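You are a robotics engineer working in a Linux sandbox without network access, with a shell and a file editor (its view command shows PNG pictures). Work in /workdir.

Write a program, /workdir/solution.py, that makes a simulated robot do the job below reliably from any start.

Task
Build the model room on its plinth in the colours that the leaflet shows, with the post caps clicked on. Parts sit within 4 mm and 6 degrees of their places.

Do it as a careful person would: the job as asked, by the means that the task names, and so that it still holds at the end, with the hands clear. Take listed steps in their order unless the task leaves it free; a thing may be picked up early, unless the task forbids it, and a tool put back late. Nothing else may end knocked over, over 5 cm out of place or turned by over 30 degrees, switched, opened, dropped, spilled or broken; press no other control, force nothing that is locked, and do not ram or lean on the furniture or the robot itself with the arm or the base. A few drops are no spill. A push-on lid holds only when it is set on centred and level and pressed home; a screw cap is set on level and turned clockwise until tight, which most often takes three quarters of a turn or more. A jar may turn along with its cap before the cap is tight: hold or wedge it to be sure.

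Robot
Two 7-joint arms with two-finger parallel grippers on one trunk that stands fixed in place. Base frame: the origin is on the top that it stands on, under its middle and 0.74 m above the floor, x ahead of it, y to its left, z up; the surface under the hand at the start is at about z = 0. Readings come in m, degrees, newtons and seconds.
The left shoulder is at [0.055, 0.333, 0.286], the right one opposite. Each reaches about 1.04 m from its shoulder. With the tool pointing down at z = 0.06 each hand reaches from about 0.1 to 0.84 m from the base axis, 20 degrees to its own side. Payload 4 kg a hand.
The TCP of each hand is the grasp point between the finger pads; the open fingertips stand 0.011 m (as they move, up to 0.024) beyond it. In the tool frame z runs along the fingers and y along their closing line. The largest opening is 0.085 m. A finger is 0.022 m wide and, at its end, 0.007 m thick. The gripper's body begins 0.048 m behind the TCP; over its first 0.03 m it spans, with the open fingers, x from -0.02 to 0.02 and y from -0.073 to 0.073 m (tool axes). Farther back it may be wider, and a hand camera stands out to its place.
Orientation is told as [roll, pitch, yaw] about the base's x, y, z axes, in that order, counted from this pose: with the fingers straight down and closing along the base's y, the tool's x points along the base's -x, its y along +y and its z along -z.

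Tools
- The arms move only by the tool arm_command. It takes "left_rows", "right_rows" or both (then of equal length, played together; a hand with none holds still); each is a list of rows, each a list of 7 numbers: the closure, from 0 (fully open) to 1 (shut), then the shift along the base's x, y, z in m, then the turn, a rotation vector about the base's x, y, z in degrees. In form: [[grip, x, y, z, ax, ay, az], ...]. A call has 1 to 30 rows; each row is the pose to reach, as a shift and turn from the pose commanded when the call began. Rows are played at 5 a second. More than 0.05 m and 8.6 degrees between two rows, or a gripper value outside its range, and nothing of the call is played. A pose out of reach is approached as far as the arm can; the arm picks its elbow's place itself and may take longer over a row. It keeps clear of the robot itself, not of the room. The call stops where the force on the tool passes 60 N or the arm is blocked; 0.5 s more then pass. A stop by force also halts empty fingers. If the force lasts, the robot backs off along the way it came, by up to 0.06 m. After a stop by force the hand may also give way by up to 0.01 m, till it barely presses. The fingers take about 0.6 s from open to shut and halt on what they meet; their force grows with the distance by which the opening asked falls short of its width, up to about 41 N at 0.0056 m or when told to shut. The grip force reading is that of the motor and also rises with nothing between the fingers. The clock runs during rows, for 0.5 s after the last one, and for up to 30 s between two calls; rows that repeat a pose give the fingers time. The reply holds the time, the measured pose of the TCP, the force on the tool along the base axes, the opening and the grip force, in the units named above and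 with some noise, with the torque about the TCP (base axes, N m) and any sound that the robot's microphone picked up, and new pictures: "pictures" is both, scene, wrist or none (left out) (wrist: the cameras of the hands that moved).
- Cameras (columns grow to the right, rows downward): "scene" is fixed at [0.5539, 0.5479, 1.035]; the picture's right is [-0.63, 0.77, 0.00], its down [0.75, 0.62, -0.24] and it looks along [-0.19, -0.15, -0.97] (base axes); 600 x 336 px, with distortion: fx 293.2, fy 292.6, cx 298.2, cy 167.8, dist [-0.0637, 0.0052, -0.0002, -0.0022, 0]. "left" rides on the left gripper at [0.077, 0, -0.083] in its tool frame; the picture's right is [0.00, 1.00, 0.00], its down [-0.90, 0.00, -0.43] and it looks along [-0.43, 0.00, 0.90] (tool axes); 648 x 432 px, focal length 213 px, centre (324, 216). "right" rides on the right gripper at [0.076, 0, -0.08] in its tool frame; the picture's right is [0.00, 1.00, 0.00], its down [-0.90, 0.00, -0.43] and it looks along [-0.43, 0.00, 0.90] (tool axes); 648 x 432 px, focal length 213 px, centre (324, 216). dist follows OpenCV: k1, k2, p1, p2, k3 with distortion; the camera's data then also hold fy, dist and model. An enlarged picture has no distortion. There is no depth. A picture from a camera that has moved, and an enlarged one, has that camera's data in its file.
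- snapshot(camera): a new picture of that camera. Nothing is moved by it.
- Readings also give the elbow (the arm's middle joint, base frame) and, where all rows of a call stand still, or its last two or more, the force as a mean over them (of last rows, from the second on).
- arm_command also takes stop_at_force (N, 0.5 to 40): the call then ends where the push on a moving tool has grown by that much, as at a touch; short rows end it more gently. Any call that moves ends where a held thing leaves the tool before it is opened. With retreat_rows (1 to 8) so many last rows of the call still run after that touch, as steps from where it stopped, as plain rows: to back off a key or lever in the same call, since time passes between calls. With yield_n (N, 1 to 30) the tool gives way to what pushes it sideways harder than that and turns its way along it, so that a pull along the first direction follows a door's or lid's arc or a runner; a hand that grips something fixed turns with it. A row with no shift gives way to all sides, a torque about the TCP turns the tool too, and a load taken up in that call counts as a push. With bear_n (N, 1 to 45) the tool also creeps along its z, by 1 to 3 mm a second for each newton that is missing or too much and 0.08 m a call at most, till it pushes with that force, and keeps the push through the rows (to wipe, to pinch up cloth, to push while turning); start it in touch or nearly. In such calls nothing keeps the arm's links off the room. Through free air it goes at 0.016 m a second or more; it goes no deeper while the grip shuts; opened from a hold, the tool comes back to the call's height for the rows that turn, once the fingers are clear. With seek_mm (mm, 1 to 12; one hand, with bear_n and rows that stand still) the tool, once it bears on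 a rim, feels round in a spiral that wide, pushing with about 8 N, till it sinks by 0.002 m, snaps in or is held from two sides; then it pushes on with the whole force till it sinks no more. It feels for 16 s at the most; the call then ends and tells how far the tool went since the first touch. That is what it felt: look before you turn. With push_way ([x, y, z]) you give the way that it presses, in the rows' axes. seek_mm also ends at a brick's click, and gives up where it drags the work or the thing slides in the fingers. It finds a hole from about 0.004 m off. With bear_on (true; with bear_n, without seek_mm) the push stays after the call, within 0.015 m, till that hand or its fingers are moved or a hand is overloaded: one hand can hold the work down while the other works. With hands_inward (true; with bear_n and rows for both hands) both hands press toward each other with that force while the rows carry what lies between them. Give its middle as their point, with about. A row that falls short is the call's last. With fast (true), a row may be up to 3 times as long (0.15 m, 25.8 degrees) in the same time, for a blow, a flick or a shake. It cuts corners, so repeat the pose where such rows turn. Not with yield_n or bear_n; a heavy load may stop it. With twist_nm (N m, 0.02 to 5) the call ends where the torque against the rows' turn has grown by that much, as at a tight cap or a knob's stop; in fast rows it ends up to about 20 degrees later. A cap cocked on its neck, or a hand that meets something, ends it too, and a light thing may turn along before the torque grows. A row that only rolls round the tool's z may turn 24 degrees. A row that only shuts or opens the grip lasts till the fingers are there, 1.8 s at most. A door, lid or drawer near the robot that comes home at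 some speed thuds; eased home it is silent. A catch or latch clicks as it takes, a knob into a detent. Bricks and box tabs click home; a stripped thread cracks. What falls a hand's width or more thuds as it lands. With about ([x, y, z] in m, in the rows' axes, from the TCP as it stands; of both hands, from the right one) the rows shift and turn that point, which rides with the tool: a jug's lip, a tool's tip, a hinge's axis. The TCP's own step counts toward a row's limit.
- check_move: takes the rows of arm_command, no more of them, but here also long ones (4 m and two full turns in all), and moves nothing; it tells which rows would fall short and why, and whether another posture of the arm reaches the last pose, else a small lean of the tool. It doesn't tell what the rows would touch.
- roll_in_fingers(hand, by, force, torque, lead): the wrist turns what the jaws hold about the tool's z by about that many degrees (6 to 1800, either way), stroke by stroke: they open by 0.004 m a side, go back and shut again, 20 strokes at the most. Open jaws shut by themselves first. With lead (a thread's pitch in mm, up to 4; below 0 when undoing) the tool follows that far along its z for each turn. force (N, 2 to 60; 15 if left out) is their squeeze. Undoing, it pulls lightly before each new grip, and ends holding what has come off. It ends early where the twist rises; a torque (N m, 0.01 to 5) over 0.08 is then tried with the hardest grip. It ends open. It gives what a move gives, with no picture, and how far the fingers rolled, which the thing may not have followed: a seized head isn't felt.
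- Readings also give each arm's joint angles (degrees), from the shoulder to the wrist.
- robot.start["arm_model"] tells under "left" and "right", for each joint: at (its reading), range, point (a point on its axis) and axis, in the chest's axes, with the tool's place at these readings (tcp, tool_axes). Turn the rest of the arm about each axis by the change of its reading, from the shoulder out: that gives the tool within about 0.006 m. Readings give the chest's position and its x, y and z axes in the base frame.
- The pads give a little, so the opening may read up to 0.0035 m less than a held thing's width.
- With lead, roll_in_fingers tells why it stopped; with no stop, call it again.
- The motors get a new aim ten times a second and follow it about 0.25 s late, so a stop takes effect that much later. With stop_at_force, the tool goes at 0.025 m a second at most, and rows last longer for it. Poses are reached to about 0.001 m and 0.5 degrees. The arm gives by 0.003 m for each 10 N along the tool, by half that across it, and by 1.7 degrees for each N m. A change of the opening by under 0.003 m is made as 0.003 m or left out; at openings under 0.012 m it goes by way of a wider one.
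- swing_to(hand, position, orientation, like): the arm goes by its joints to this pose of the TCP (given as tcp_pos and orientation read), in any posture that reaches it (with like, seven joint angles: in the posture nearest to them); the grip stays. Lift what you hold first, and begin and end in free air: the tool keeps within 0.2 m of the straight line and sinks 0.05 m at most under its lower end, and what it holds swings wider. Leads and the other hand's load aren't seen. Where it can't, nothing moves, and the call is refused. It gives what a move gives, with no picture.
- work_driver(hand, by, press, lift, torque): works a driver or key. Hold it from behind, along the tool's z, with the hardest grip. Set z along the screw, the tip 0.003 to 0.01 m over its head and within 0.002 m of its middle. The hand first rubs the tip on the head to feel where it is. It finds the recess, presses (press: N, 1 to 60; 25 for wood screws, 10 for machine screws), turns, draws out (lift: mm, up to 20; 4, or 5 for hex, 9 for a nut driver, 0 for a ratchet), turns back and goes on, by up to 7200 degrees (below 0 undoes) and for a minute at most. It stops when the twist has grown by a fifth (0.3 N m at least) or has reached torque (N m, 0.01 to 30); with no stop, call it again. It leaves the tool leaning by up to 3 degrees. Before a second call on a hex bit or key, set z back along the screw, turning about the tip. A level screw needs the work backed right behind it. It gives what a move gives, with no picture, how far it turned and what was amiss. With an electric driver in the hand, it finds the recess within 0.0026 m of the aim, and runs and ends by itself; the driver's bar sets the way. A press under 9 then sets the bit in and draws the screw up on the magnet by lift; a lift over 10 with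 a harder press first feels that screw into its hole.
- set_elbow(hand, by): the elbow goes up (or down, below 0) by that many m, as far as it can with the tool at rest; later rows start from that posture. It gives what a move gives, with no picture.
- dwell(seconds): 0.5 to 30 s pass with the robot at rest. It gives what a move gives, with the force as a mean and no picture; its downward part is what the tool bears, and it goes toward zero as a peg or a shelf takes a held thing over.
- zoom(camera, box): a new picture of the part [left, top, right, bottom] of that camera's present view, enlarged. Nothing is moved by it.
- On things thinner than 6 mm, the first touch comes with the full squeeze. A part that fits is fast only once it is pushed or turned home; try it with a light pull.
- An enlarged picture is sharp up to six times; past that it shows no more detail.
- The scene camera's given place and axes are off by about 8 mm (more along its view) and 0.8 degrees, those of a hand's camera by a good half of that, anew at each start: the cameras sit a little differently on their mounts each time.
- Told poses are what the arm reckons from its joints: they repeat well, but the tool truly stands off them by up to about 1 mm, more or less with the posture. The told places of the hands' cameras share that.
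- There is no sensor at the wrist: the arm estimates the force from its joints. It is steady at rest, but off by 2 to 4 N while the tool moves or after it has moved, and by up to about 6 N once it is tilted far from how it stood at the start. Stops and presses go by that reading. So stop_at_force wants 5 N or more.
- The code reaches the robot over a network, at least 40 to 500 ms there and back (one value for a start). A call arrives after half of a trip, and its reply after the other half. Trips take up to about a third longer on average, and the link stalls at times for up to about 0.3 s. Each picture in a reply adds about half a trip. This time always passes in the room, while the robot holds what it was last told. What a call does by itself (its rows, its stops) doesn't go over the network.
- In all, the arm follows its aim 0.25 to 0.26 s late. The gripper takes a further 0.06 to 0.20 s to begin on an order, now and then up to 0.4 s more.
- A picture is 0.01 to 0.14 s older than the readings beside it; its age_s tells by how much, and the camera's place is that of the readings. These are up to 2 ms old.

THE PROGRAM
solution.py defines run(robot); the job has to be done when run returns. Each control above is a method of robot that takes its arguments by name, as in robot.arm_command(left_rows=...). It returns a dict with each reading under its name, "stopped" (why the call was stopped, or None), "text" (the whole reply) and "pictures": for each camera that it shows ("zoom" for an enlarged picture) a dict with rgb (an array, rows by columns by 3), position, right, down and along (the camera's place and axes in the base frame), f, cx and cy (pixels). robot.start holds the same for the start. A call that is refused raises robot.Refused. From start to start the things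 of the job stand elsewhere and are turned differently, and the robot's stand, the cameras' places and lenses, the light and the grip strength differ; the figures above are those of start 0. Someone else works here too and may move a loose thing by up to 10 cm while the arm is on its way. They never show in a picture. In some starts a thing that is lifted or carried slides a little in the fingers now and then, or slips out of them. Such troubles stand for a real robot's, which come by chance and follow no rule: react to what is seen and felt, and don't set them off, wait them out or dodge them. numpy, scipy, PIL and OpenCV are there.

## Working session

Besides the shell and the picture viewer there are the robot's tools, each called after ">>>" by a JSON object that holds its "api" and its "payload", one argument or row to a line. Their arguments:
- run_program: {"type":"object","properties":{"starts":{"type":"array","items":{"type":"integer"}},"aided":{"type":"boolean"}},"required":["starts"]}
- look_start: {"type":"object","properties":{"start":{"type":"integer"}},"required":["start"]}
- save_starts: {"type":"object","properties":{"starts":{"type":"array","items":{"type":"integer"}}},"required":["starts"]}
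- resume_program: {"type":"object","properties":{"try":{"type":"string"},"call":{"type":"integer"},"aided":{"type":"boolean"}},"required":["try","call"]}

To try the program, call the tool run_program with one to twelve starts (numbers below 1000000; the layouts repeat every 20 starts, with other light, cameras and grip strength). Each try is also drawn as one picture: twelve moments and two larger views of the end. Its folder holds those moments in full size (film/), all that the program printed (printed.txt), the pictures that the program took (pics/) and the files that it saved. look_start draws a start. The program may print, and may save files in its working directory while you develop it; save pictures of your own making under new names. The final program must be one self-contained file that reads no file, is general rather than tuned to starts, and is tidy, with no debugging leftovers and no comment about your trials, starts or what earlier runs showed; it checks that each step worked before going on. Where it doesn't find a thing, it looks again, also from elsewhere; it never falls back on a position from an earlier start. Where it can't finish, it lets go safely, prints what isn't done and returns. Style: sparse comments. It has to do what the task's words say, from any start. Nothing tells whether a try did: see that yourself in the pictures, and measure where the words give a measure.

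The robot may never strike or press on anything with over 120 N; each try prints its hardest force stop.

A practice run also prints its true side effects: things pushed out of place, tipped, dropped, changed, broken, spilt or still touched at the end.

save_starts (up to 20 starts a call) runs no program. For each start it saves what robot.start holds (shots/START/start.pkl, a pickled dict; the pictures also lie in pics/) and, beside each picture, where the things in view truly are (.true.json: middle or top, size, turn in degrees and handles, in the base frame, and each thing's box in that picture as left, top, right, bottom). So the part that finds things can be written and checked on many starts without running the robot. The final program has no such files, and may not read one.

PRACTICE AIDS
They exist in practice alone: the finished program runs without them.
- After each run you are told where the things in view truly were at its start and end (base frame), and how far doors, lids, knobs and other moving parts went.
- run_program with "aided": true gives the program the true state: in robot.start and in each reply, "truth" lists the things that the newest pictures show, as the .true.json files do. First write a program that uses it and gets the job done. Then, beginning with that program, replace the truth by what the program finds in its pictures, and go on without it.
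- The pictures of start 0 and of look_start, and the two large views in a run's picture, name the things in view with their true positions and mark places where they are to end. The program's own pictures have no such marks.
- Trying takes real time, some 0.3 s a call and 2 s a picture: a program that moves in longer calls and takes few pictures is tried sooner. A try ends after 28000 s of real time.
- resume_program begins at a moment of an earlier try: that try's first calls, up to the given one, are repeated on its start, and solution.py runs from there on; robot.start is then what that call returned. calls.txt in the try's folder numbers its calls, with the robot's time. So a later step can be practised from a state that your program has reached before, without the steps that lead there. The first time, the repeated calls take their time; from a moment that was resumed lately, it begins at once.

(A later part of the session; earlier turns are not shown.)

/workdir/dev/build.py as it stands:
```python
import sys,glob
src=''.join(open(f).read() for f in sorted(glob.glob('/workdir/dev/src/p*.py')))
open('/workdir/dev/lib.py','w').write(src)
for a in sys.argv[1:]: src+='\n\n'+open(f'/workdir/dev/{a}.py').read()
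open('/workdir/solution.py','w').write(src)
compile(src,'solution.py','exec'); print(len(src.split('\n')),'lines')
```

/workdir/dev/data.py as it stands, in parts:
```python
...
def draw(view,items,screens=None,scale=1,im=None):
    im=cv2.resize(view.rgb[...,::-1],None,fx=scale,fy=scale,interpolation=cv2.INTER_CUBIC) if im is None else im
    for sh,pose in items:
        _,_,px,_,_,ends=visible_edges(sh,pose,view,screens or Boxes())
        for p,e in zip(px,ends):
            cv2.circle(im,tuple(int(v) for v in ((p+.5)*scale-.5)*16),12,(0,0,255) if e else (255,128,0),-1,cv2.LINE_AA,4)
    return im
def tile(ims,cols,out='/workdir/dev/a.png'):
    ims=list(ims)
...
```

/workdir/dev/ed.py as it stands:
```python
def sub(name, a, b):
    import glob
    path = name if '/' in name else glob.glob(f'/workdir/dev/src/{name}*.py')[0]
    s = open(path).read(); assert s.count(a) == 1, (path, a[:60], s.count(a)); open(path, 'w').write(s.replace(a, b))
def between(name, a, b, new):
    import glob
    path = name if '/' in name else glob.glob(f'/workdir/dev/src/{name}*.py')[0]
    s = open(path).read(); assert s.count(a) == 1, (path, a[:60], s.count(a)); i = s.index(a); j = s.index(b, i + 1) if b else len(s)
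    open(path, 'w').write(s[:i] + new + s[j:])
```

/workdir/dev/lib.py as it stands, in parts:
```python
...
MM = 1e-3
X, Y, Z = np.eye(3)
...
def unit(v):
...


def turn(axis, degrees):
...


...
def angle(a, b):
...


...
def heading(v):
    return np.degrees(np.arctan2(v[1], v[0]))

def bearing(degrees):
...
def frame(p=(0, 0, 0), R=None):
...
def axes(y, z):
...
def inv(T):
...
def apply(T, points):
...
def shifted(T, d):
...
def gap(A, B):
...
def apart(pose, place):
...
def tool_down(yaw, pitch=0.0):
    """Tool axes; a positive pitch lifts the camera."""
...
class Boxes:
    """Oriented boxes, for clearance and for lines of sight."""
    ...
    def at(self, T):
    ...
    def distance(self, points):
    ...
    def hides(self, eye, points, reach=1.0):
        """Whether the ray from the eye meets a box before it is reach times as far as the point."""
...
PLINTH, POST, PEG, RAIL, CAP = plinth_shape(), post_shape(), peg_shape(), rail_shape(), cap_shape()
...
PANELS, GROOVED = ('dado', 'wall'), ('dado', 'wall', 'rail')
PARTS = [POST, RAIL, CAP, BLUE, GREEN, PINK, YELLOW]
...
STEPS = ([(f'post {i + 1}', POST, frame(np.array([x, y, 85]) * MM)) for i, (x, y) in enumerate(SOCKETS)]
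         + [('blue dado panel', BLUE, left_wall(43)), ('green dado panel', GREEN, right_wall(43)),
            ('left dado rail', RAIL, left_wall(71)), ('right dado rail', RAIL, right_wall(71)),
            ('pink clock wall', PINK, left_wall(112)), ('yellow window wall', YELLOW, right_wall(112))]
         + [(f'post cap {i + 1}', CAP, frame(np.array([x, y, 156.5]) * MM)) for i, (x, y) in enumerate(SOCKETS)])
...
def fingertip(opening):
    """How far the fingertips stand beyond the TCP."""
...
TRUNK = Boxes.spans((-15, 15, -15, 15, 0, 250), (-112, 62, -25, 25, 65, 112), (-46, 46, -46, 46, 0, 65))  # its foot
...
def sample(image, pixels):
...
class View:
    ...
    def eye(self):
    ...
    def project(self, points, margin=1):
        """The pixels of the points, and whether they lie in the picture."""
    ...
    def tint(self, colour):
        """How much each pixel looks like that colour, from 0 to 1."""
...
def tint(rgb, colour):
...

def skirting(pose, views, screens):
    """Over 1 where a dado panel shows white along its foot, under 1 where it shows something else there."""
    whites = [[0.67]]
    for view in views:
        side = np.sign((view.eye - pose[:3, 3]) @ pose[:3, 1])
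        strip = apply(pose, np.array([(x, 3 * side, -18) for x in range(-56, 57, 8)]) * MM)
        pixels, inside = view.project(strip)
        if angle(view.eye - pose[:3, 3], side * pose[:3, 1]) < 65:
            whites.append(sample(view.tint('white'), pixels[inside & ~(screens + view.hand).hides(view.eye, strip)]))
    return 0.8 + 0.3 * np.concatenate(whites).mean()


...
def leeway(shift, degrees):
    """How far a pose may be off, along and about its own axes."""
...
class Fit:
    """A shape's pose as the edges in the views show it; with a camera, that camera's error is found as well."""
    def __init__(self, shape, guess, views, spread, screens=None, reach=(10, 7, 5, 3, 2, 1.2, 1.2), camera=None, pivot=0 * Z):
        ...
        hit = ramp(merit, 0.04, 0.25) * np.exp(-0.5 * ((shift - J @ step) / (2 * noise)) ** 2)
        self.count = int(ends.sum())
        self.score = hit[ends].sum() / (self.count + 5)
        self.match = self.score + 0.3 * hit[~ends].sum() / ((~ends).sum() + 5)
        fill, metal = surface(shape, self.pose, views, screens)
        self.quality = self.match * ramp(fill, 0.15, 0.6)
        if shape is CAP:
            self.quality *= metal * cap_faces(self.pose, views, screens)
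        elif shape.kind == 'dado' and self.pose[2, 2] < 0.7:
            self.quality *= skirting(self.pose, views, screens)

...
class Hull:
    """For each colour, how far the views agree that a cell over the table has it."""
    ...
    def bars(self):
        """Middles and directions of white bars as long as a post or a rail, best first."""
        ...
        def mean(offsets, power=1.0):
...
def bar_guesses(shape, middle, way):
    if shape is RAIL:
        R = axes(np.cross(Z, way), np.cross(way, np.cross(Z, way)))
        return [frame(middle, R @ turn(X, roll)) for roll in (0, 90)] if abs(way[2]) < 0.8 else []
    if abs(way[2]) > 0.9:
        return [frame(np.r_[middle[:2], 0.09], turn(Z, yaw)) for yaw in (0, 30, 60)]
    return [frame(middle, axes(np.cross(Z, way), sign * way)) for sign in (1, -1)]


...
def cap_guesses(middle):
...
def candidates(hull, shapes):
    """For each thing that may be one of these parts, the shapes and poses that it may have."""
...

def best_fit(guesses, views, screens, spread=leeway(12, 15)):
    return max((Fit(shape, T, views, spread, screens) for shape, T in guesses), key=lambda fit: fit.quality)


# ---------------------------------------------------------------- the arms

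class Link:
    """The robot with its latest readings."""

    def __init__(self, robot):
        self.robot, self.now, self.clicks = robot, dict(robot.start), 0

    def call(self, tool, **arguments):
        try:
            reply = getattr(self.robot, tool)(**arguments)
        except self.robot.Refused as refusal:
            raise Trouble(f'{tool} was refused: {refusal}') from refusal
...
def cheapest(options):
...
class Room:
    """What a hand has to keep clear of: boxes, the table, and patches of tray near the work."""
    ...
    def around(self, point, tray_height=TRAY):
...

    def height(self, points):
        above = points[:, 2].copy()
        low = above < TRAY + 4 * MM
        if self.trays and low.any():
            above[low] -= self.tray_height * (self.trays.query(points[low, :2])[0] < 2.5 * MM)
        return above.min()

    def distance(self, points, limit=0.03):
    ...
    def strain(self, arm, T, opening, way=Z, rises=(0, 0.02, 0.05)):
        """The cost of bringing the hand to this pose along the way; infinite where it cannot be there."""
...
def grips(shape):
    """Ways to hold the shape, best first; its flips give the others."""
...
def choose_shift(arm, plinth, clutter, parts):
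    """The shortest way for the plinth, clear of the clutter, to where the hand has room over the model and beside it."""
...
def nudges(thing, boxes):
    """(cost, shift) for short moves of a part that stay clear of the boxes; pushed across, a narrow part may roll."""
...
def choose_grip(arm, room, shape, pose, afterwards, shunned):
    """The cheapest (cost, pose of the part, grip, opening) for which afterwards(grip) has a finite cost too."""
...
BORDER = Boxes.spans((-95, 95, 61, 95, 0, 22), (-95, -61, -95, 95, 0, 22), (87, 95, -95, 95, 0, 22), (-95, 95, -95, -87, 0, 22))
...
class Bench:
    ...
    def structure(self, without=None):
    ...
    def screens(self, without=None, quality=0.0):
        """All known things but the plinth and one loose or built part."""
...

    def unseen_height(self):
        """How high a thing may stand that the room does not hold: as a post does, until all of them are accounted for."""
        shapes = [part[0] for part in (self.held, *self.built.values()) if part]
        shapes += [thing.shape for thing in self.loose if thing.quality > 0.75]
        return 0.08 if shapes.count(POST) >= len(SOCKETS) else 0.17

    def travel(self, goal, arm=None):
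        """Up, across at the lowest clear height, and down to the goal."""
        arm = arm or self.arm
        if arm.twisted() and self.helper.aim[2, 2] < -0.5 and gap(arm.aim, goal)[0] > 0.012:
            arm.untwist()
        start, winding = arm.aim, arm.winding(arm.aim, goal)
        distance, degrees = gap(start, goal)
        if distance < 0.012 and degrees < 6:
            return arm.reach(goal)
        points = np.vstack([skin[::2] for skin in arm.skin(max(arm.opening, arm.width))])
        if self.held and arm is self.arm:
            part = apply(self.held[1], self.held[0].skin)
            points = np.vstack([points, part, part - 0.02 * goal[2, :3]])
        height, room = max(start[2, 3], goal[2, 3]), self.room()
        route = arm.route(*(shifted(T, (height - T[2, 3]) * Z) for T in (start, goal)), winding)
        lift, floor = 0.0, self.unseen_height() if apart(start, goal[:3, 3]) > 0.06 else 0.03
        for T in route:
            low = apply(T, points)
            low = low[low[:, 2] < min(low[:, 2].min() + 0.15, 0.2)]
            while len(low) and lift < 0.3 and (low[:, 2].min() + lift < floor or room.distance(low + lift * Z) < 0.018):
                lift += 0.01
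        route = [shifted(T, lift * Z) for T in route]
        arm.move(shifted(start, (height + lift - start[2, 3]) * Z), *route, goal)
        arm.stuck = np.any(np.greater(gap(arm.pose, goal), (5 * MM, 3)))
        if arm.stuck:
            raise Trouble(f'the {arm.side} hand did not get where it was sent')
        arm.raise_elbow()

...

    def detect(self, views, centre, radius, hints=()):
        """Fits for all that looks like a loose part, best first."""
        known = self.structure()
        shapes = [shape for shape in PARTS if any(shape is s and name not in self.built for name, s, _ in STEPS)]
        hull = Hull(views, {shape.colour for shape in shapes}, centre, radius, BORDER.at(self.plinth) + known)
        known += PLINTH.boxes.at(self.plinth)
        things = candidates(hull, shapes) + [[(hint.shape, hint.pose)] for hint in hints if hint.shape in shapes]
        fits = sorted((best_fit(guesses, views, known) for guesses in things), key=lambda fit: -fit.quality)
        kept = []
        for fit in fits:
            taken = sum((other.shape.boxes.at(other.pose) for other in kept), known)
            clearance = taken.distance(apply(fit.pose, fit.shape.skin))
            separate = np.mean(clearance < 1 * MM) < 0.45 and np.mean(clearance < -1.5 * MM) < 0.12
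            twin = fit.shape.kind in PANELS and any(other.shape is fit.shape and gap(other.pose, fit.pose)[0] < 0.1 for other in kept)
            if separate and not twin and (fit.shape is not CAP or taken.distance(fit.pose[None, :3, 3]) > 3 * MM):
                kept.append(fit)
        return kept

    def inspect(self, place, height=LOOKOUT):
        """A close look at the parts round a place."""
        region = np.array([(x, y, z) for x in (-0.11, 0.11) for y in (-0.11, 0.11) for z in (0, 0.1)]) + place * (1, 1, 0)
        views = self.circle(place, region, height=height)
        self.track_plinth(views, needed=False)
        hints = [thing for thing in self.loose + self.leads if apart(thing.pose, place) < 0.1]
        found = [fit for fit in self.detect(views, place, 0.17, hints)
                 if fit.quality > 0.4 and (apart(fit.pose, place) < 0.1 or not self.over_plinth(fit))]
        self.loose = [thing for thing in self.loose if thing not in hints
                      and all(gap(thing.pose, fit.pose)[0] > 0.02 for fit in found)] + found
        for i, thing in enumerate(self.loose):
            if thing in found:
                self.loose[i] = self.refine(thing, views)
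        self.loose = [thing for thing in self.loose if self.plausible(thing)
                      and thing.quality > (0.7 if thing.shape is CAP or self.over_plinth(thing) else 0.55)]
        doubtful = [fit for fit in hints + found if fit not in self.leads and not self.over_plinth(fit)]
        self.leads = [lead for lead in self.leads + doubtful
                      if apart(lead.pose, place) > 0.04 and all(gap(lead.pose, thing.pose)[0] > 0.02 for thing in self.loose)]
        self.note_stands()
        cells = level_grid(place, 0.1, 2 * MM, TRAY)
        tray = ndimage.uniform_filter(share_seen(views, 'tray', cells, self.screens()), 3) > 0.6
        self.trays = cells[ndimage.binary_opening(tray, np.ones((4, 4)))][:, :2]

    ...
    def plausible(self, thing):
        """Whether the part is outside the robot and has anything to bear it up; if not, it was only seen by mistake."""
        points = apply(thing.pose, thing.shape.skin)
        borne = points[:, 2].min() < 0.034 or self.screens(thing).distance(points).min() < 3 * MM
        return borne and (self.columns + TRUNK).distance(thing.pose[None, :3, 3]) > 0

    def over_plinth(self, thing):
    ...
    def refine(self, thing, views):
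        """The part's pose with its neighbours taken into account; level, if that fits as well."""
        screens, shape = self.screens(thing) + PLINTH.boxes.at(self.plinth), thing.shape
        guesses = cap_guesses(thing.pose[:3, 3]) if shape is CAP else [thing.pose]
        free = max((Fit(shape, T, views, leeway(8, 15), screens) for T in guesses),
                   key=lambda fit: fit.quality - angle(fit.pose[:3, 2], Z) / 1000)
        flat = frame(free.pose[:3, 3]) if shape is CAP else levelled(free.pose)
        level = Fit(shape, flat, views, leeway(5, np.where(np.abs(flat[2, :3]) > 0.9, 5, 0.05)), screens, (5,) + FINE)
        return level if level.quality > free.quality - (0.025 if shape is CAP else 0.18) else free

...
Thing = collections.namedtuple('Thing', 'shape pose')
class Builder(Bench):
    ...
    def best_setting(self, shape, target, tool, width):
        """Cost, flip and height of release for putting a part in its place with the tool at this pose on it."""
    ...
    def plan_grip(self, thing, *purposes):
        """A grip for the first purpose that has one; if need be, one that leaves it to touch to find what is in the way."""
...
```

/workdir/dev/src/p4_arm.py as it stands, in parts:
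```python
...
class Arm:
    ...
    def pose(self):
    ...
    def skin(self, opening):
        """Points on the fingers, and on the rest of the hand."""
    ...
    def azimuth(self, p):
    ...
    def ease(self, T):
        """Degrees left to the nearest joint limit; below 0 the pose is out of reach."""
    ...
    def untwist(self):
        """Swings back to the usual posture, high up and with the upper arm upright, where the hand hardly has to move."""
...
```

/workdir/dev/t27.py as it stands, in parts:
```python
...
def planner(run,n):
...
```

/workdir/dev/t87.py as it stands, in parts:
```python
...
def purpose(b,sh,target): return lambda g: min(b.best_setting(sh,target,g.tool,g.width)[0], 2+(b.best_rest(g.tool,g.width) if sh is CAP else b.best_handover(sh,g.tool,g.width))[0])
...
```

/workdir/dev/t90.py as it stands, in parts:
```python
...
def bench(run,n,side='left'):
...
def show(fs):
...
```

View /workdir/dev/a.png

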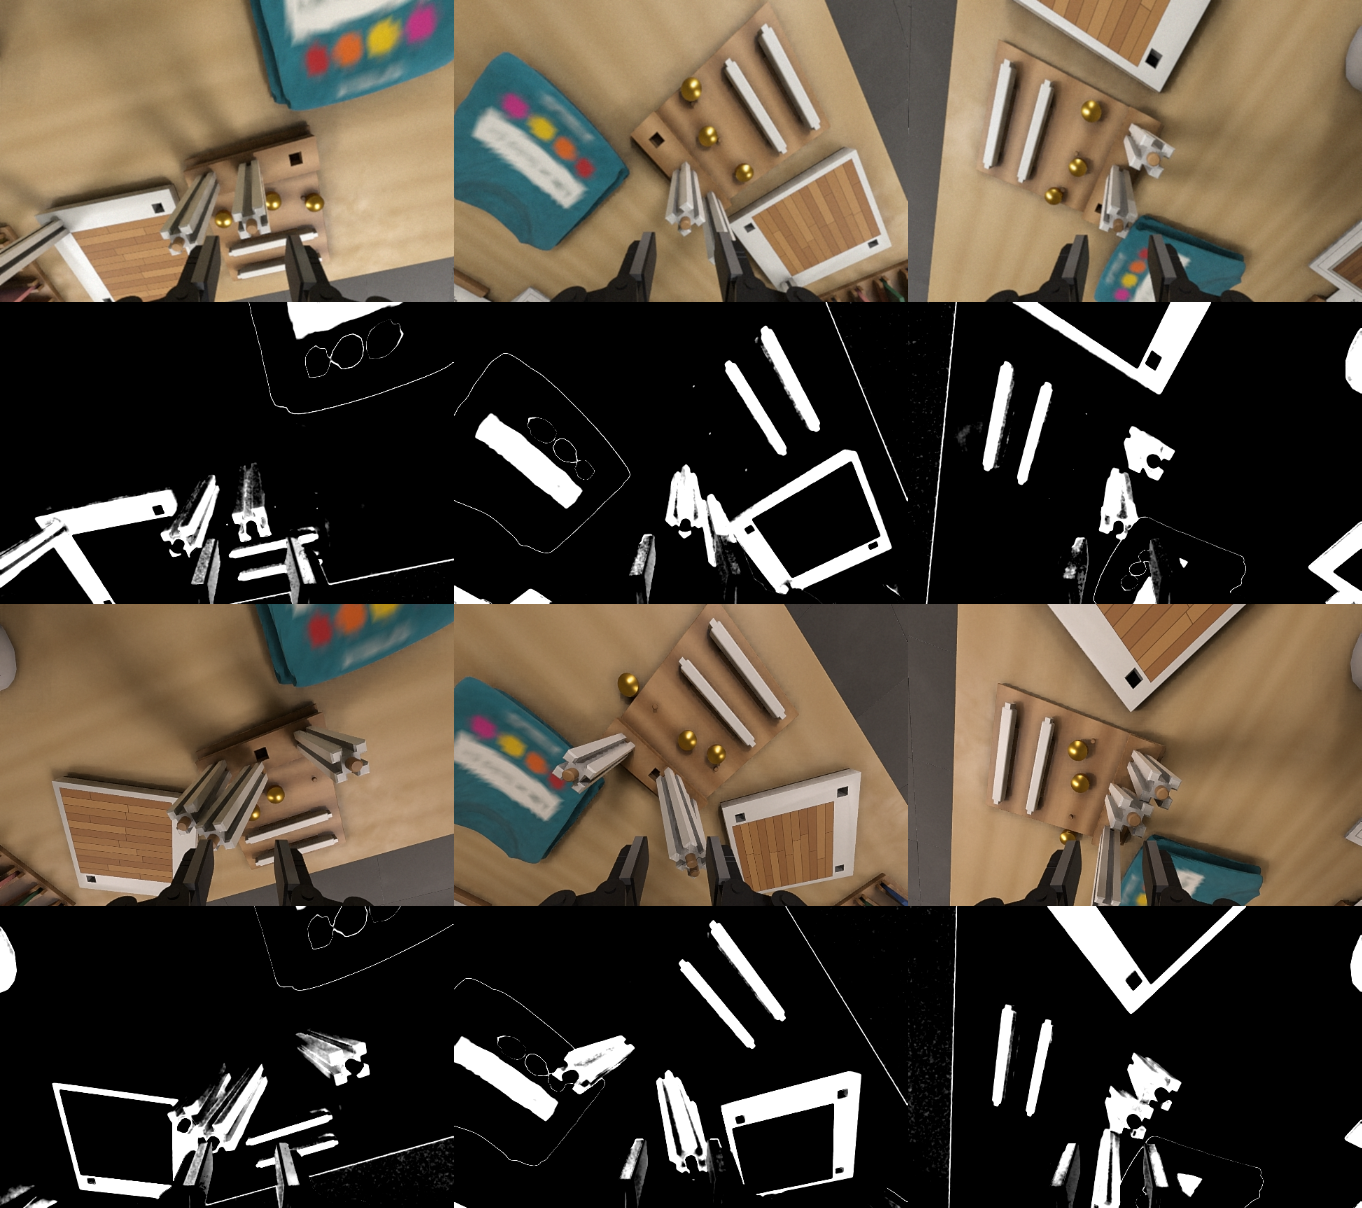

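```bash
cd /workdir/dev && python3 - <<'EOF'
from ed import *
between('p6','''    def unseen_height(self):''','''    def travel(''','''    def unaccounted(self):
        """The shapes of which fewer are built in, held or seen well than the model needs."""
        shapes = [part[0] for part in (self.held, *self.built.values()) if part]
        shapes += [thing.shape for thing in self.loose if thing.quality > 0.75]
        return [shape for shape in PARTS if shapes.count(shape) < sum(step[1] is shape for step in STEPS)]

''')
sub('p6','''        lift, floor = 0.0, self.unseen_height() if apart(start, goal[:3, 3]) > 0.06 else 0.03
''','''        unseen = 0.17 if POST in self.unaccounted() else 0.08
        lift, floor = 0.0, unseen if apart(start, goal[:3, 3]) > 0.06 else 0.03
''')
between('p6','''    def detect(self''','''    def inspect(''','''    def detect(self, views, centre, radius, hints=()):
        """Fits for all that looks like a loose part, best first; with those hidden, it looks again for what is lacking."""
        needed = [shape for shape in PARTS if any(shape is s and name not in self.built for name, s, _ in STEPS)]
        things, kept = [[(hint.shape, hint.pose)] for hint in hints if hint.shape in needed], []
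        plinth = PLINTH.boxes.at(self.plinth)
        for shapes in filter(None, (needed, self.unaccounted())):
            known = sum((fit.shape.boxes.at(fit.pose) for fit in kept if fit.quality > 0.8), self.structure())
            hull = Hull(views, {shape.colour for shape in shapes}, centre, radius, BORDER.at(self.plinth) + known)
            fits = [best_fit(guesses, views, known + plinth) for guesses in candidates(hull, shapes) + things]
            things, kept = [], distinct(kept + fits, self.structure() + plinth)
        return kept

''')
sub('p3','''def best_fit(guesses, views, screens, spread=leeway(12, 15)):
    return max((Fit(shape, T, views, spread, screens) for shape, T in guesses), key=lambda fit: fit.quality)
''','''def best_fit(guesses, views, screens, spread=leeway(12, 15)):
    return max((Fit(shape, T, views, spread, screens) for shape, T in guesses), key=lambda fit: fit.quality)


def distinct(fits, taken):
    """The fits, best first, without those that lie in a better one or in the boxes."""
    kept = []
    for fit in sorted(fits, key=lambda fit: -fit.quality):
        clearance = taken.distance(apply(fit.pose, fit.shape.skin))
        separate = np.mean(clearance < 1 * MM) < 0.45 and np.mean(clearance < -1.5 * MM) < 0.12
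        twin = fit.shape.kind in PANELS and any(other.shape is fit.shape and gap(other.pose, fit.pose)[0] < 0.1 for other in kept)
        if separate and not twin and (fit.shape is not CAP or taken.distance(fit.pose[None, :3, 3]) > 3 * MM):
            kept.append(fit)
            taken = taken + fit.shape.boxes.at(fit.pose)
    return kept
''')
sub('p3','''    if abs(way[2]) > 0.9:
        return [frame(np.r_[middle[:2], 0.09], turn(Z, yaw)) for yaw in (0, 30, 60)]
    return [frame(middle, axes(np.cross(Z, way), sign * way)) for sign in (1, -1)]
''','''    upright = [frame(np.r_[middle[:2], 0.09], turn(Z, yaw)) for yaw in (0, 30, 60) if way[2] > 0.9]
    return upright + [frame(middle, axes(np.cross(Z, way), sign * way) @ turn(Z, roll))
                      for sign in (1, -1) for roll in ((0, 30, 60) if way[2] > 0.7 else (0,)) if way[2] < 0.99]
''')
sub('p6','''        borne = points[:, 2].min() < 0.034 or self.screens(thing).distance(points).min() < 3 * MM
        return borne and (self.columns + TRUNK).distance(thing.pose[None, :3, 3]) > 0
''','''        borne = points[:, 2].min() < 0.034 or self.screens(thing).distance(points).min() < 3 * MM
        return borne and points[:, 2].min() > -3.5 * MM and (self.columns + TRUNK).distance(thing.pose[None, :3, 3]) > 0
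''')
sub('p6','''"""Whether the part is outside the robot and has anything to bear it up; if not, it was only seen by mistake."""''','''"""Whether the part is outside the robot and the table, with anything to bear it up; if not, it is not real."""''')
EOF
python3 build.py && cat > t92.py <<'EOF'
from t90 import *
for run,lo,hi,place in (('046_start7',66,73,(.279,.59,0)),('046_start8',42,48,(.3,.564,0)),('046_start8',48,54,(.28,.644,0)),('046_start17',70,77,(.28,.59,0)),('046_start10',104,110,(.389,-.229,0))):
    b,V=bench(run,hi); ns=[n for n in V if lo<n<=hi]; print(run,ns,[(np.round(np.array(t['centre'])*1e3),t['tilt']) for t in V[hi].m['truth'] if 'post' == t['name'][-4:]])
    b.circle=lambda *a,**k:[V[n] for n in ns]
    t=time.time(); b.inspect(np.array(place)); show([f for f in b.loose if f.shape is not CAP]); print(round(time.time()-t,1))
EOF
python3 t92.py; grep -h -o "rail/whi q[0-9.]* s[0-9.]* n[0-9]* ([-0-9.,]*)y[-0-9.]*t[0-9.]* true([-0-9,]*,[67])" ../runs/0{3,4}*/log.txt | awk -F'[(,)]' '{d=sqrt(($2-$6)^2+($3-$7)^2); if(d<8) print $4-$8}' | sort -n | sed -n '1,4p;$p'
```

```text
2184 lines
046_start7 [69, 71, 73] [(array([280., 536.,  85.]), 0), (array([280., 589.,  85.]), 0), (array([289., 314.,  80.]), 0)]
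   rail white 0.97 [394.6 589.2  15.2] 90.0 0.0
   post white 0.97 [279.4 588.8  90.3] 0.3 0.0
   post white 0.9 [279.7 535.2  90.2] 0.7 0.0
   rail white 1.0 [439.7 589.   14.9] 90.0 0.0
10.3
046_start8 [44, 46, 48] [(array([280., 531.,  86.]), 4), (array([293., 562., 102.]), 15), (array([280., 644.,  85.]), 0)]
   post white 1.03 [279.4 643.4  90.6] -0.0 0.0
   rail white 1.01 [394.3 589.7  14.3] 90.1 0.0
   rail white 1.03 [439.3 589.7  14.2] -89.9 0.0
   post white 1.03 [292.9 561.  106. ] 90.0 164.6
   post white 0.65 [284.  537.6  91.6] 0.8 5.0
9.3
046_start8 [50, 52, 54] [(array([280., 531.,  86.]), 4), (array([293., 562., 102.]), 15), (array([280., 644.,  85.]), 0)]
   post white 1.03 [279.4 643.5  90.7] -0.1 0.0
   rail white 1.03 [394.4 589.3  14.5] 90.1 0.0
   post white 1.03 [292.9 561.2 106.2] 89.8 164.8
   rail white 0.79 [439.6 588.   14. ] -89.9 90.0
14.3
046_start17 [73, 75, 77] [(array([280., 536.,  85.]), 0), (array([280., 590.,  85.]), 0), (array([437., 326.,  80.]), 0)]
   rail white 1.01 [395.3 589.8  15.4] -89.9 0.0
   post white 0.8 [280.9 590.   90.9] -1.2 0.0
   post white 0.94 [280.6 536.1  90.6] 0.5 0.0
   rail white 1.01 [440.2 589.7  15.4] 90.1 0.0
   rail white 0.57 [284.8 580.  106. ] -53.6 90.0
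9.8
046_start10 [106, 108, 110] [(array([ 484., -291.,   80.]), 0), (array([ 345., -248.,   81.]), 2), (array([ 391., -228.,   71.]), 27)]
   rail white 0.96 [ 494.7 -110.7   16.1] 89.8 0.0
   rail white 0.98 [ 539.4 -110.7   15.9] -90.0 0.0
8.5
-0.8
-0.8
-0.2
-0.2
11.8
```

```bash
cd /workdir/dev && sed -n 1,94p src/p2_parts.py
```

```text
# ---------------------------------------------------------------- the kit and the hand (sizes in mm)

OUTLINE, MARK, SMOOTH, DETAIL = range(4)


def edge(a, b, face1, face2, sort, step=3.0):
    """Samples along an edge: point, tangent, the normals of its two faces and its sort."""
    a, b = np.array(a, float), np.array(b, float)
    n = max(1, round(np.linalg.norm(b - a) / step))
    return [np.r_[(a + (b - a) * (i + 0.5) / n) * MM, unit(b - a), face1, face2, sort] for i in range(n)]


def prism(outline, z0, z1, sort=OUTLINE, step=3.0, short=1.5):
    """Edges of an upright prism over an anticlockwise outline."""
    rows, points = [], [np.r_[p, 0.0] for p in outline]
    for a, b, c in zip(points, points[1:] + points[:1], points[2:] + points[:2]):
        side, following = unit(np.cross(b - a, Z)), unit(np.cross(c - b, Z))
        fine = step if np.linalg.norm(b - a) > 30 else short
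        rows += edge(a + z1 * Z, b + z1 * Z, side, Z, sort, fine) + edge(a + z0 * Z, b + z0 * Z, side, -Z, sort, fine)
        if np.cross(side, following)[2] > 0:
            rows += edge(b + z0 * Z, b + z1 * Z, side, following, sort, step if z1 - z0 > 30 else 2.0)
    return rows


def lathe(profile, sort=OUTLINE, n=48, sharp=9):
    """Edges of a turned body; the profile lists (radius, height) from the bottom up, the first few of them sharp."""
    profile = np.array(profile, float)
    normals = [np.array([0.0, -1.0])] + [unit(np.array([b[1] - a[1], a[0] - b[0]])) for a, b in zip(profile, profile[1:])]
    normals.append(np.array([0.0, 1.0]))
    rows = []
    for k in range(n):
        before, here, middle, after = (turn(Z, 360 * (k + d) / n) for d in (-0.5, 0, 0.5, 1))
        for i, (r, z) in enumerate(profile):
            below, above = (np.array([m[0], 0, m[1]]) for m in normals[i:i + 2])
            p = np.array([r, 0, z])
            rows += edge(here @ p, after @ p, middle @ below, middle @ above, sort if i < sharp else SMOOTH, 99)
            if i + 1 < len(profile):
                q = np.array([profile[i + 1, 0], 0, profile[i + 1, 1]])
                rows += edge(here @ p, here @ q, before @ above, middle @ above, SMOOTH if sort == OUTLINE else -1, 2.0)
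    return [r for r in rows if r[12] >= 0]


def rectangle(x0, x1, y0, y1):
    return [(x0, y0), (x1, y0), (x1, y1), (x0, y1)]


def patch(outline, z, step):
    """The border of a flat patch that is not of the part's colour."""
    rows, points = [], [np.r_[p, z] for p in outline]
    for a, b in zip(points, points[1:] + points[:1]):
        rows += edge(a, b, -unit(np.cross(b - a, Z)), Z, MARK, step)
    return rows


class Shape:
    def __init__(self, kind, colour, size, boxes, edges, flips):
        self.kind, self.colour, self.size, self.boxes = kind, colour, np.array(size) * MM, boxes
        self.edges = np.array(edges)
        self.flips = [frame(R=R) for R in flips]
        self.skin = boxes.skin(6 * MM)


def panel_shape(kind, colour, height, picture):
    h = height / 2
    edges, face = np.array(prism(rectangle(-65, 65, -3, 3), -h, h, short=0.5)), np.array(patch(picture, 3, 3.0))
    if kind == 'dado':
        edges[(edges[:, 2] < face[:, 1].max()) & (np.abs(edges[:, 4]) < 0.5), 12] = DETAIL
        face = face[face[:, 7] < -0.5]
    for R in (turn(X, 90), turn(Z, 180) @ turn(X, 90)):
        edges = np.vstack([edges, np.c_[(face[:, :12].reshape(-1, 4, 3) @ R.T).reshape(-1, 12), face[:, 12]]])
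    return Shape(kind, colour, (130, 6, height), Boxes.spans((-65, 65, -3, 3, -h, h)), edges, [np.eye(3), turn(Z, 180)])


def post_shape():
    side = [(11, -11), (11, -3.5), (6, -3.5), (6, 3.5), (11, 3.5)]
    section = [tuple((turn(Z, 90 * k) @ np.r_[p, 0])[:2]) for k in range(4) for p in side]
    bars = [(3.5 * i, 11 * i, 3.5 * j, 11 * j, -63, 62) for i in (-1, 1) for j in (-1, 1)]
    boxes = Boxes.spans(*bars, (-6, 6, -6, 6, -63, 62), (-2.8, 2.8, -2.8, 2.8, 62, 71), (-6.7, 6.7, -6.7, 6.7, -81, -63))
    edges = prism(section, -63, 62, step=5.0) + lathe([(4, 63), (4, 70), (3, 71)], DETAIL, 24)
    edges += prism(rectangle(-6.7, 6.7, -6.7, 6.7), -80.7, -63, DETAIL)
    return Shape('post', 'white', (22, 22, 126), boxes, edges, [turn(Z, 90 * k) for k in range(4)])


def peg_shape():
    return Shape('peg', 'wood', (8, 8, 8), Boxes.spans((-2.8, 2.8, -2.8, 2.8, 0, 8)), lathe([(4, 0), (4, 7), (3, 8)], n=36), [])


def rail_shape():
    """A bar with rounded edges, and a sharp tongue at each end."""
    edges = [row for row in prism(rectangle(-65, 65, -3, 3), -7, 7, step=2.0, short=0.5) if abs(row[0]) > 60 * MM]
    half = np.array([60.0, 6.0, 7.0])
    for along, (i, j) in enumerate(((1, 2), (0, 2), (0, 1))):
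```

```bash
cd /workdir/dev && python3 - <<'EOF'
from ed import *
sub('p3','''def skirting(''','''def post_ends(pose, views, screens):
    """Under 1 where the peg looks white or the tenon does not, as when the post is the other way round."""
    wrong = [0.0]
    for view, side in itertools.product(views, (1, -1)):
        end = apply(pose, 67 * MM * side * Z[None])
        pixels, inside = view.project(end)
        if inside[0] and angle(view.eye - end[0], side * pose[:3, 2]) < 100 and not (screens + view.hand).hides(view.eye, end)[0]:
            wrong.append(abs(sample(view.tint('white'), pixels)[0] - (side < 0)))
    return 1 - 0.4 * np.mean(wrong)


def skirting(''')
sub('p3','''        elif shape.kind == 'dado' and self.pose[2, 2] < 0.7:''','''        elif shape is POST and self.pose[2, 2] < 0.99:
            self.quality *= post_ends(self.pose, views, screens)
        elif shape.kind == 'dado' and self.pose[2, 2] < 0.7:''')
EOF
python3 build.py && sed -i "s/if f.shape is not CAP/if f.shape is POST or f.pose[2,3]>.03/" t92.py && python3 t92.py; grep -n "post/whi.*t\(8[0-9]\|9[0-9]\)\.[0-9] true.*t90" ../runs/0{3,4}*/log.txt | grep -v pick | cut -c1-150 | awk 'NR%3==0' | head -12
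```

```text
2197 lines
046_start7 [69, 71, 73] [(array([280., 536.,  85.]), 0), (array([280., 589.,  85.]), 0), (array([289., 314.,  80.]), 0)]
   post white 0.97 [279.4 588.8  90.3] 0.3 0.0
   post white 0.9 [279.7 535.2  90.2] 0.7 0.0
11.3
046_start8 [44, 46, 48] [(array([280., 531.,  86.]), 4), (array([293., 562., 102.]), 15), (array([280., 644.,  85.]), 0)]
   post white 1.03 [279.4 643.4  90.6] -0.0 0.0
   post white 0.76 [292.9 561.  106. ] 90.0 164.6
   post white 0.65 [284.  537.6  91.6] 0.8 5.0
9.5
046_start8 [50, 52, 54] [(array([280., 531.,  86.]), 4), (array([293., 562., 102.]), 15), (array([280., 644.,  85.]), 0)]
   post white 1.03 [279.4 643.5  90.7] -0.1 0.0
   post white 0.98 [292.9 561.  107.3] -90.3 15.2
14.5
046_start17 [73, 75, 77] [(array([280., 536.,  85.]), 0), (array([280., 590.,  85.]), 0), (array([437., 326.,  80.]), 0)]
   post white 0.8 [280.9 590.   90.9] -1.2 0.0
   post white 0.94 [280.6 536.1  90.6] 0.5 0.0
   rail white 0.57 [284.8 580.  106. ] -53.6 90.0
9.8
046_start10 [106, 108, 110] [(array([ 484., -291.,   80.]), 0), (array([ 345., -248.,   81.]), 2), (array([ 391., -228.,   71.]), 27)]
8.2
../runs/040_start303/log.txt:60:[154]   measure_hold -> post/whi q1.05 s0.86 n55 (338.4,113.7,279.4)y-17.1t91.0 true(344,115,284)y-90t90 hold(44.0,1.0
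```

```bash
cd /workdir/dev && python3 - <<'EOF'
from ed import *
sub('p6','''        guesses = cap_guesses(thing.pose[:3, 3]) if shape is CAP else [thing.pose]
''','''        guesses = cap_guesses(thing.pose[:3, 3]) if shape is CAP else [thing.pose]
        if shape is POST and thing.pose[2, 2] < 0.99:
            guesses.append(thing.pose @ frame(R=turn(X, 180)))
''')
EOF
python3 build.py && sed -i "s/for run,lo,hi,place in (.*/for run,lo,hi,place in (('046_start8',42,48,(.3,.564,0)),('046_start10',104,110,(.389,-.229,0)),('046_start10',113,119,(.389,-.229,0))):/" t92.py && python3 t92.py; grep -l "post/whi.*t\(8[0-9]\|9[0-9]\)\.[0-9] true" ../runs/0*/log.txt | tr '\n' ' '
```

```text
2199 lines
046_start8 [44, 46, 48] [(array([280., 531.,  86.]), 4), (array([293., 562., 102.]), 15), (array([280., 644.,  85.]), 0)]
   post white 1.03 [279.4 643.4  90.6] -0.0 0.0
   post white 1.01 [292.8 560.7 107.2] 89.7 15.3
   post white 0.65 [283.9 537.3  91. ] 0.4 4.8
9.7
046_start10 [106, 108, 110] [(array([ 484., -291.,   80.]), 0), (array([ 345., -248.,   81.]), 2), (array([ 391., -228.,   71.]), 27)]
8.3
046_start10 [115, 117, 119] [(array([ 484., -291.,   80.]), 0), (array([ 345., -248.,   81.]), 2), (array([ 391., -228.,   71.]), 27)]
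9.8
../runs/028_start21/log.txt ../runs/029_start21/log.txt ../runs/030_start61/log.txt ../runs/036_start121/log.txt ../runs/036_start161/log.txt ../runs/040_start301/log.txt ../runs/040_start303/log.txt ../runs/040_start310/log.txt ../runs/046_start1/log.txt ../runs/046_start8/log.txt 
```

```bash
cd /workdir/dev && cat > t93.py <<'EOF'
from t90 import *
b,V=bench('046_start10',110); views=[V[n] for n in (106,108,110)]; place=np.array((.389,-.229,0))
fs=[f for f in b.detect(views,place,.17) if f.shape is not CAP and f.quality>.3]; show(fs)
p=[f for f in fs if f.shape is POST]
if p:
    b.loose=p; r=b.refine(p[0],views); show([r]); print(apply(r.pose,POST.skin)[:,2].min())
    tile([draw(v,[(POST,r.pose)]) for v in views],3)
EOF
python3 t93.py
```

```text
   rail white 0.97 [ 495.6 -110.6   15.5] 90.0 6.5
   rail white 0.86 [ 540.  -110.8   16.2] -89.9 10.1
   rail white 0.55 [ 523.  -120.7   37.9] 117.5 87.2
   post white 0.48 [ 374.8 -255.9   89.1] 25.8 2.8
   post white 0.45 [ 400.7 -225.5   54.1] 28.7 171.2
   rail white 0.4 [518.7 -80.1  50.9] -148.6 50.8
   post white 0.38 [ 375.6 -236.3   81.7] -128.1 9.3
   post white 0.29 [ 375.5 -255.1   89.4] 22.6 0.0
0.008386728889013623
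```

```bash
cd /workdir/dev && cat > t93.py <<'EOF'
from t90 import *
b,V=bench('046_start10',110); views=[V[n] for n in (106,108,110)]; place=np.array((.389,-.229,0))
_,th=planner('046_start10',110); T=th.pose@frame(R=turn(X,180)); known=b.structure()+PLINTH.boxes.at(b.plinth)
f=Fit(POST,T,views,leeway(8,15),known); show([f]); print(np.round(f.pose[:3,2],2), apply(f.pose,POST.skin)[:,2].min())
good=sum((g.shape.boxes.at(g.pose) for g in b.detect(views,place,.17) if g.quality>.8),b.structure())
hull=Hull(views,{'white'},place,.17,BORDER.at(b.plinth)+good)
for m,w in hull.bars()[:6]:
    gs=bar_guesses(POST,m,w); print(np.round(m*1e3),np.round(w,2),round(angle(w,f.pose[:3,2])),np.round([Fit(POST,G,views,leeway(12,15),known).quality for G in gs],2))
rng=np.random.default_rng(0)
for sd,sa in ((4,4),(6,8),(10,12)):
  for reach in ((10,7,5,3,2,1.2,1.2),(16,13,10,7,5,3,2,1.2,1.2)):
    ok=0
    for k in range(12):
        G=f.pose@untwist(np.r_[unit(rng.normal(size=3))*sd*MM,np.radians(sa)*bearing(rng.uniform(0,360))])@frame(R=turn(Z,rng.uniform(-15,15)))
        ok+=Fit(POST,G,views,leeway(12,15),known,reach).quality>.8
    print(sd,sa,reach[0],ok)
EOF
python3 t93.py
```

```text
   post white 0.98 [ 388.6 -229.2   76.1] 5.6 27.0
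[-0.39 -0.23  0.89] -0.0001105131644383861
[ 399. -223.   54.] [-0.09 -0.15  0.98] 19 [0.31 0.32 0.32 0.32 0.34 0.35 0.42 0.45 0.44]
[311. -79. 114.] [ 0.7  -0.31  0.64] 68 [0.19 0.18]
[ 375. -235.   86.] [-0.09 -0.15  0.98] 19 [0.34 0.33 0.32 0.38 0.33 0.33 0.33 0.28 0.32]
[ 375. -259.   94.] [-0.12  0.32  0.94] 36 [0.34 0.48 0.37 0.27 0.24 0.27 0.23 0.23 0.21]
[ 387. -259.  142.] [ 0.04 -0.34  0.94] 26 [0.27 0.28 0.3  0.29 0.29 0.29 0.25 0.27 0.26]
[ 431. -215.  154.] [0.09 0.15 0.98] 36 [0.03 0.04 0.03 0.17 0.12 0.11 0.15 0.07 0.08]
4 4 10 12
4 4 16 12
6 8 10 8
6 8 16 10
10 12 10 0
10 12 16 4
```

```bash
cd /workdir/dev && python3 - <<'EOF'
from ed import *
between('p5','''def choose_touch(''','''def choose_shift(''','''def hand_turns(arm, point):
    """Tool axes for reaching down to the point, upright or leaning a little."""
    leans = [np.eye(3)] + [turn(bearing(arm.azimuth(point) + side), by) for by in (12, 24) for side in range(0, 360, 90)]
    return [lean @ tool_down(yaw) for lean in leans for yaw in range(0, 360, 15)]


def choose_touch(arm, room, point, above=6 * MM):
    """The cheapest (cost, tool pose) with the shut fingertips on the point, and room for them from that height up."""
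    options = [frame(point - fingertip(0) * R[:, 2], R) for R in hand_turns(arm, point)]
    return cheapest((room.strain(arm, shifted(T, above * Z), 0) + gap(T, arm.aim)[1] / 180 + angle(T[:3, 2], -Z) / 6, T)
                    for T in options)


def choose_shove(arm, room, thing, shift):
    """The cheapest (cost, tool pose, opening) that has the shut fingers, or else one finger, just behind the part."""
    points, way = apply(thing.pose, thing.shape.skin), unit(shift)
    on_the_way = Room(sum((room.boxes.at(frame(-share * shift)) for share in (0, 0.6, 1.2)), thing.shape.boxes.at(thing.pose)))
    aside, options = (points - points.mean(0)) @ np.cross(Z, way), []
    for off in np.unique(np.round(np.array([-0.35, 0, 0.35]) * np.ptp(aside), 2)):
        lane = points[np.abs(aside - off) < 0.012]
        rear = lane[lane @ way < (lane @ way).min() + 4 * MM].mean(0)
        for opening, behind, R in itertools.product((0.0, 0.07), (0.008, 0.014), hand_turns(arm, rear)):
            if not opening or abs(R[:, 1] @ way) > 0.9:
                middle = rear - (behind + 6 * MM * (not opening)) * way + opening / 2 * np.sign(R[:, 1] @ way) * R[:, 1]
                T = frame(middle - fingertip(opening) * R[:, 2], R)
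                options.append((20 * abs(off) + angle(R[:, 2], -Z) / 6 + gap(T, arm.aim)[1] / 180, T, opening))
    for cost, T, opening in sorted(options, key=lambda option: option[0]):
        if on_the_way.strain(arm, T, opening) < np.inf:
            return T, opening
    return None


''')
EOF
cat > t94.py <<'EOF'
from t87 import *
b,th=planner('046_start10',110); th=Thing(POST,th.pose@frame(R=turn(X,180))); b.loose=[t for t in b.loose if t.shape is not POST]
st=lambda sh,T: (lambda g:b.best_setting(sh,T,g.tool,g.width)[0])
p=b.plan_grip(th,st(POST,STEPS[2][2])); print('post',p and (p[0],np.round(p[2].tool[:3,3]*1e3)))
for run,n,k in (('046_start4',172,3),('046_start1',391,6),('046_start1',425,6)):
    b,th=planner(run,n); sh=th.shape
    p=b.plan_grip(th,lambda g:0); print(run,n,'anyhow',p and (p[0],np.round(p[2].tool[:3,3]*1e3)))
    room=b.room(th,wary=False).around(th.pose[:3,3],0.)
    for c,shift in nudges(th,room.boxes):
        t=time.time(); r=choose_shove(b.arm,room,th,shift); dt=time.time()-t
        p=choose_grip(b.arm,room,sh,shifted(th.pose,shift),purpose(b,sh,STEPS[k][2]),())
        print('  ',np.round(shift*1e3),p and round(p[0],1),r and (np.round(r[0][:3,3]*1e3),round(heading(r[0][:3,0])),round(angle(r[0][:3,2],-Z)),r[1]),round(dt,1))
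EOF
python3 build.py; python3 t94.py
```

```text
2222 lines
post (np.float64(2.4873378478522854), array([-5.,  0., 34.]))
046_start4 172 anyhow None
   [20. 16.  0.] None (array([346., 181.,  32.]), 150, 12, 0.0) 1.3
   [39. 31.  0.] None (array([346., 181.,  32.]), 150, 12, 0.0) 1.2
   [-20. -16.   0.] None (array([471., 295.,  38.]), -135, 0, 0.0) 0.2
   [-39. -31.   0.] None (array([471., 295.,  38.]), -135, 0, 0.0) 0.2
   [ 12. -16.   0.] None (array([450., 267.,  42.]), -150, 0, 0.07) 0.5
   [ 25. -31.   0.] None (array([450., 267.,  42.]), -150, 0, 0.07) 0.5
046_start1 391 anyhow None
   [-25.   4.   0.] None None 2.6
   [-49.   9.   0.] None None 2.5
   [25. -4.  0.] None None 0.8
   [ 3. 20.  0.] 3.9 None 5.1
   [ 7. 39.  0.] 1.4 None 5.8
046_start1 425 anyhow None
   [-25.   4.   0.] None None 3.2
   [-49.   9.   0.] None None 3.0
   [25. -4.  0.] None (array([259., 363.,  50.]), -76, 24, 0.0) 0.6
   [ -3. -20.   0.] None (array([338., 374.,  52.]), 165, 0, 0.0) 0.1
   [ 3. 20.  0.] 3.8 None 5.8
   [ 7. 39.  0.] 3.7 None 5.4
```

```bash
cd /workdir/dev && python3 - <<'EOF'
from ed import *
between('p5','''def choose_shove(''','''def choose_shift(''','''def choose_shove(arm, room, thing, shift):
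    """A tool pose and an opening that put the shut fingers, or else one finger, just behind the part; None if there is none."""
    points, way = apply(thing.pose, thing.shape.skin), unit(shift)
    aside, options = (points - points.mean(0)) @ np.cross(Z, way), []
    for off in np.unique(np.round(np.array([-0.35, 0, 0.35]) * np.ptp(aside), 2)):
        lane = points[np.abs(aside - off) < 0.012]
        rear = lane[lane @ way < (lane @ way).min() + 4 * MM].mean(0)
        for (opening, behind), R in itertools.product(((0, 0.021), (0, 0.014), (0.07, 0.01), (0.07, 0.005)), hand_turns(arm, rear)):
            if not opening or abs(R[:, 1] @ way) > 0.9:
                middle = rear - behind * way + opening / 2 * np.sign(R[:, 1] @ way) * R[:, 1]
                cost = 20 * abs(off) + 0.01 / behind + angle(R[:, 2], -Z) / 6 + gap(frame(R=R), arm.aim)[1] / 180
                options.append((cost, frame(middle - fingertip(opening) * R[:, 2], R), opening))
    room = Room(room.along(shift).boxes + thing.shape.boxes.at(thing.pose))
    return next((option[1:] for option in sorted(options, key=lambda option: option[0]) if room.strain(arm, *option[1:]) < np.inf), None)


''')
sub('p5','''    def height(self, points):''','''    def along(self, shift):
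        """What is in the way of a hand that is to go on by this shift."""
        return Room(sum(((self.boxes + TRUNK).at(frame(-share * shift)) for share in (0, 0.6, 1.2)), Boxes()))

    def height(self, points):''')
EOF
python3 build.py; python3 t94.py
```

```text
2223 lines
post (np.float64(2.4873378478522854), array([-5.,  0., 34.]))
046_start4 172 anyhow None
   [20. 16.  0.] None (array([345., 181.,  32.]), 150, 12, 0) 1.0
   [39. 31.  0.] None (array([345., 181.,  32.]), 150, 12, 0) 1.1
   [-20. -16.   0.] None (array([476., 299.,  38.]), 135, 0, 0) 0.2
   [-39. -31.   0.] None (array([476., 299.,  38.]), 135, 0, 0) 0.2
   [ 12. -16.   0.] None (array([449., 268.,  42.]), -150, 0, 0.07) 0.5
   [ 25. -31.   0.] None (array([425., 307.,  50.]), 105, 0, 0) 0.4
046_start1 391 anyhow None
   [-25.   4.   0.] None None 2.6
   [-49.   9.   0.] None None 2.5
   [25. -4.  0.] None None 0.8
   [ 3. 20.  0.] 3.9 (array([329., 361.,  46.]), 0, 0, 0.07) 1.0
   [ 7. 39.  0.] 1.4 (array([329., 361.,  46.]), 0, 0, 0.07) 1.1
046_start1 425 anyhow None
   [-25.   4.   0.] None None 2.9
   [-49.   9.   0.] None None 2.8
   [25. -4.  0.] None None 1.0
   [ -3. -20.   0.] None (array([338., 375.,  52.]), 165, 0, 0) 0.2
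   [ 3. 20.  0.] 3.8 None 5.5
   [ 7. 39.  0.] 3.7 None 6.3
```

```bash
cd /workdir/dev && cat > t95.py <<'EOF'
from t87 import *
b,th=planner('046_start1',425); sh=th.shape; arm=b.arm
print('plinth',np.round(b.plinth[:3,3]*1e3),heading(b.plinth[:3,0]),'rail on plinth',np.round(apply(inv(b.plinth),th.pose[:3,3])*1e3),heading((inv(b.plinth)@th.pose)[:3,0]),list(b.built))
print([(t.shape.kind,np.round(t.pose[:3,3]*1e3)) for t in b.loose if apart(t.pose,th.pose[:3,3])<.2])
room=b.room(th,wary=False).around(th.pose[:3,3],0.)
out=[]
for f in sh.flips:
  for g in grips(sh):
    T=th.pose@f@g.tool
    if T[2,2]<-.5 and abs(T[2,1])<.8:
        fi,bo=(apply(T,p) for p in arm.skin(g.width+8*MM))
        df=min(room.distance(fi+r*Z) for r in (0,.02,.05)); db=min(room.distance(bo+r*Z) for r in (0,.02,.05))
        out.append((min(2*(df-.0012),db-.005,arm.ease(T)/1000),round(df*1e3,1),round(db*1e3,1),round(arm.ease(T)),np.round(g.tool[:3,3]*1e3),round(heading(T[:3,0])),round(angle(T[:3,2],-Z))))
for o in sorted(out,key=lambda o:-o[0])[:8]: print(o[1:])
EOF
python3 t95.py
```

```text
plinth [356. 379.   0.] 177.62447497243883 rail on plinth [21. 33. 28.] -7.550467739744234 ['post 1', 'post 2', 'post 3', 'blue dado panel', 'green dado panel', 'left dado rail']
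[('rail', array([470., 291., 142.])), ('rail', array([478., 422., 131.]))]
(np.float64(8.8), np.float64(6.4), 0, array([ 16., -27.,   0.]), 170, 5)
(np.float64(8.8), np.float64(6.4), 0, array([-16., -27.,   0.]), 170, 5)
(np.float64(7.0), np.float64(4.6), 0, array([ 16., -26.,   0.]), 170, 5)
(np.float64(7.0), np.float64(4.6), 0, array([-16., -26.,   0.]), 170, 5)
(np.float64(5.8), np.float64(4.4), 3, array([ 40., -27.,   0.]), -10, 10)
(np.float64(5.8), np.float64(4.4), 3, array([-40., -27.,   0.]), -10, 10)
(np.float64(5.7), np.float64(4.1), 14, array([ 43., -27.,   0.]), -10, 5)
(np.float64(5.7), np.float64(4.1), 14, array([-43., -27.,   0.]), -10, 5)
```

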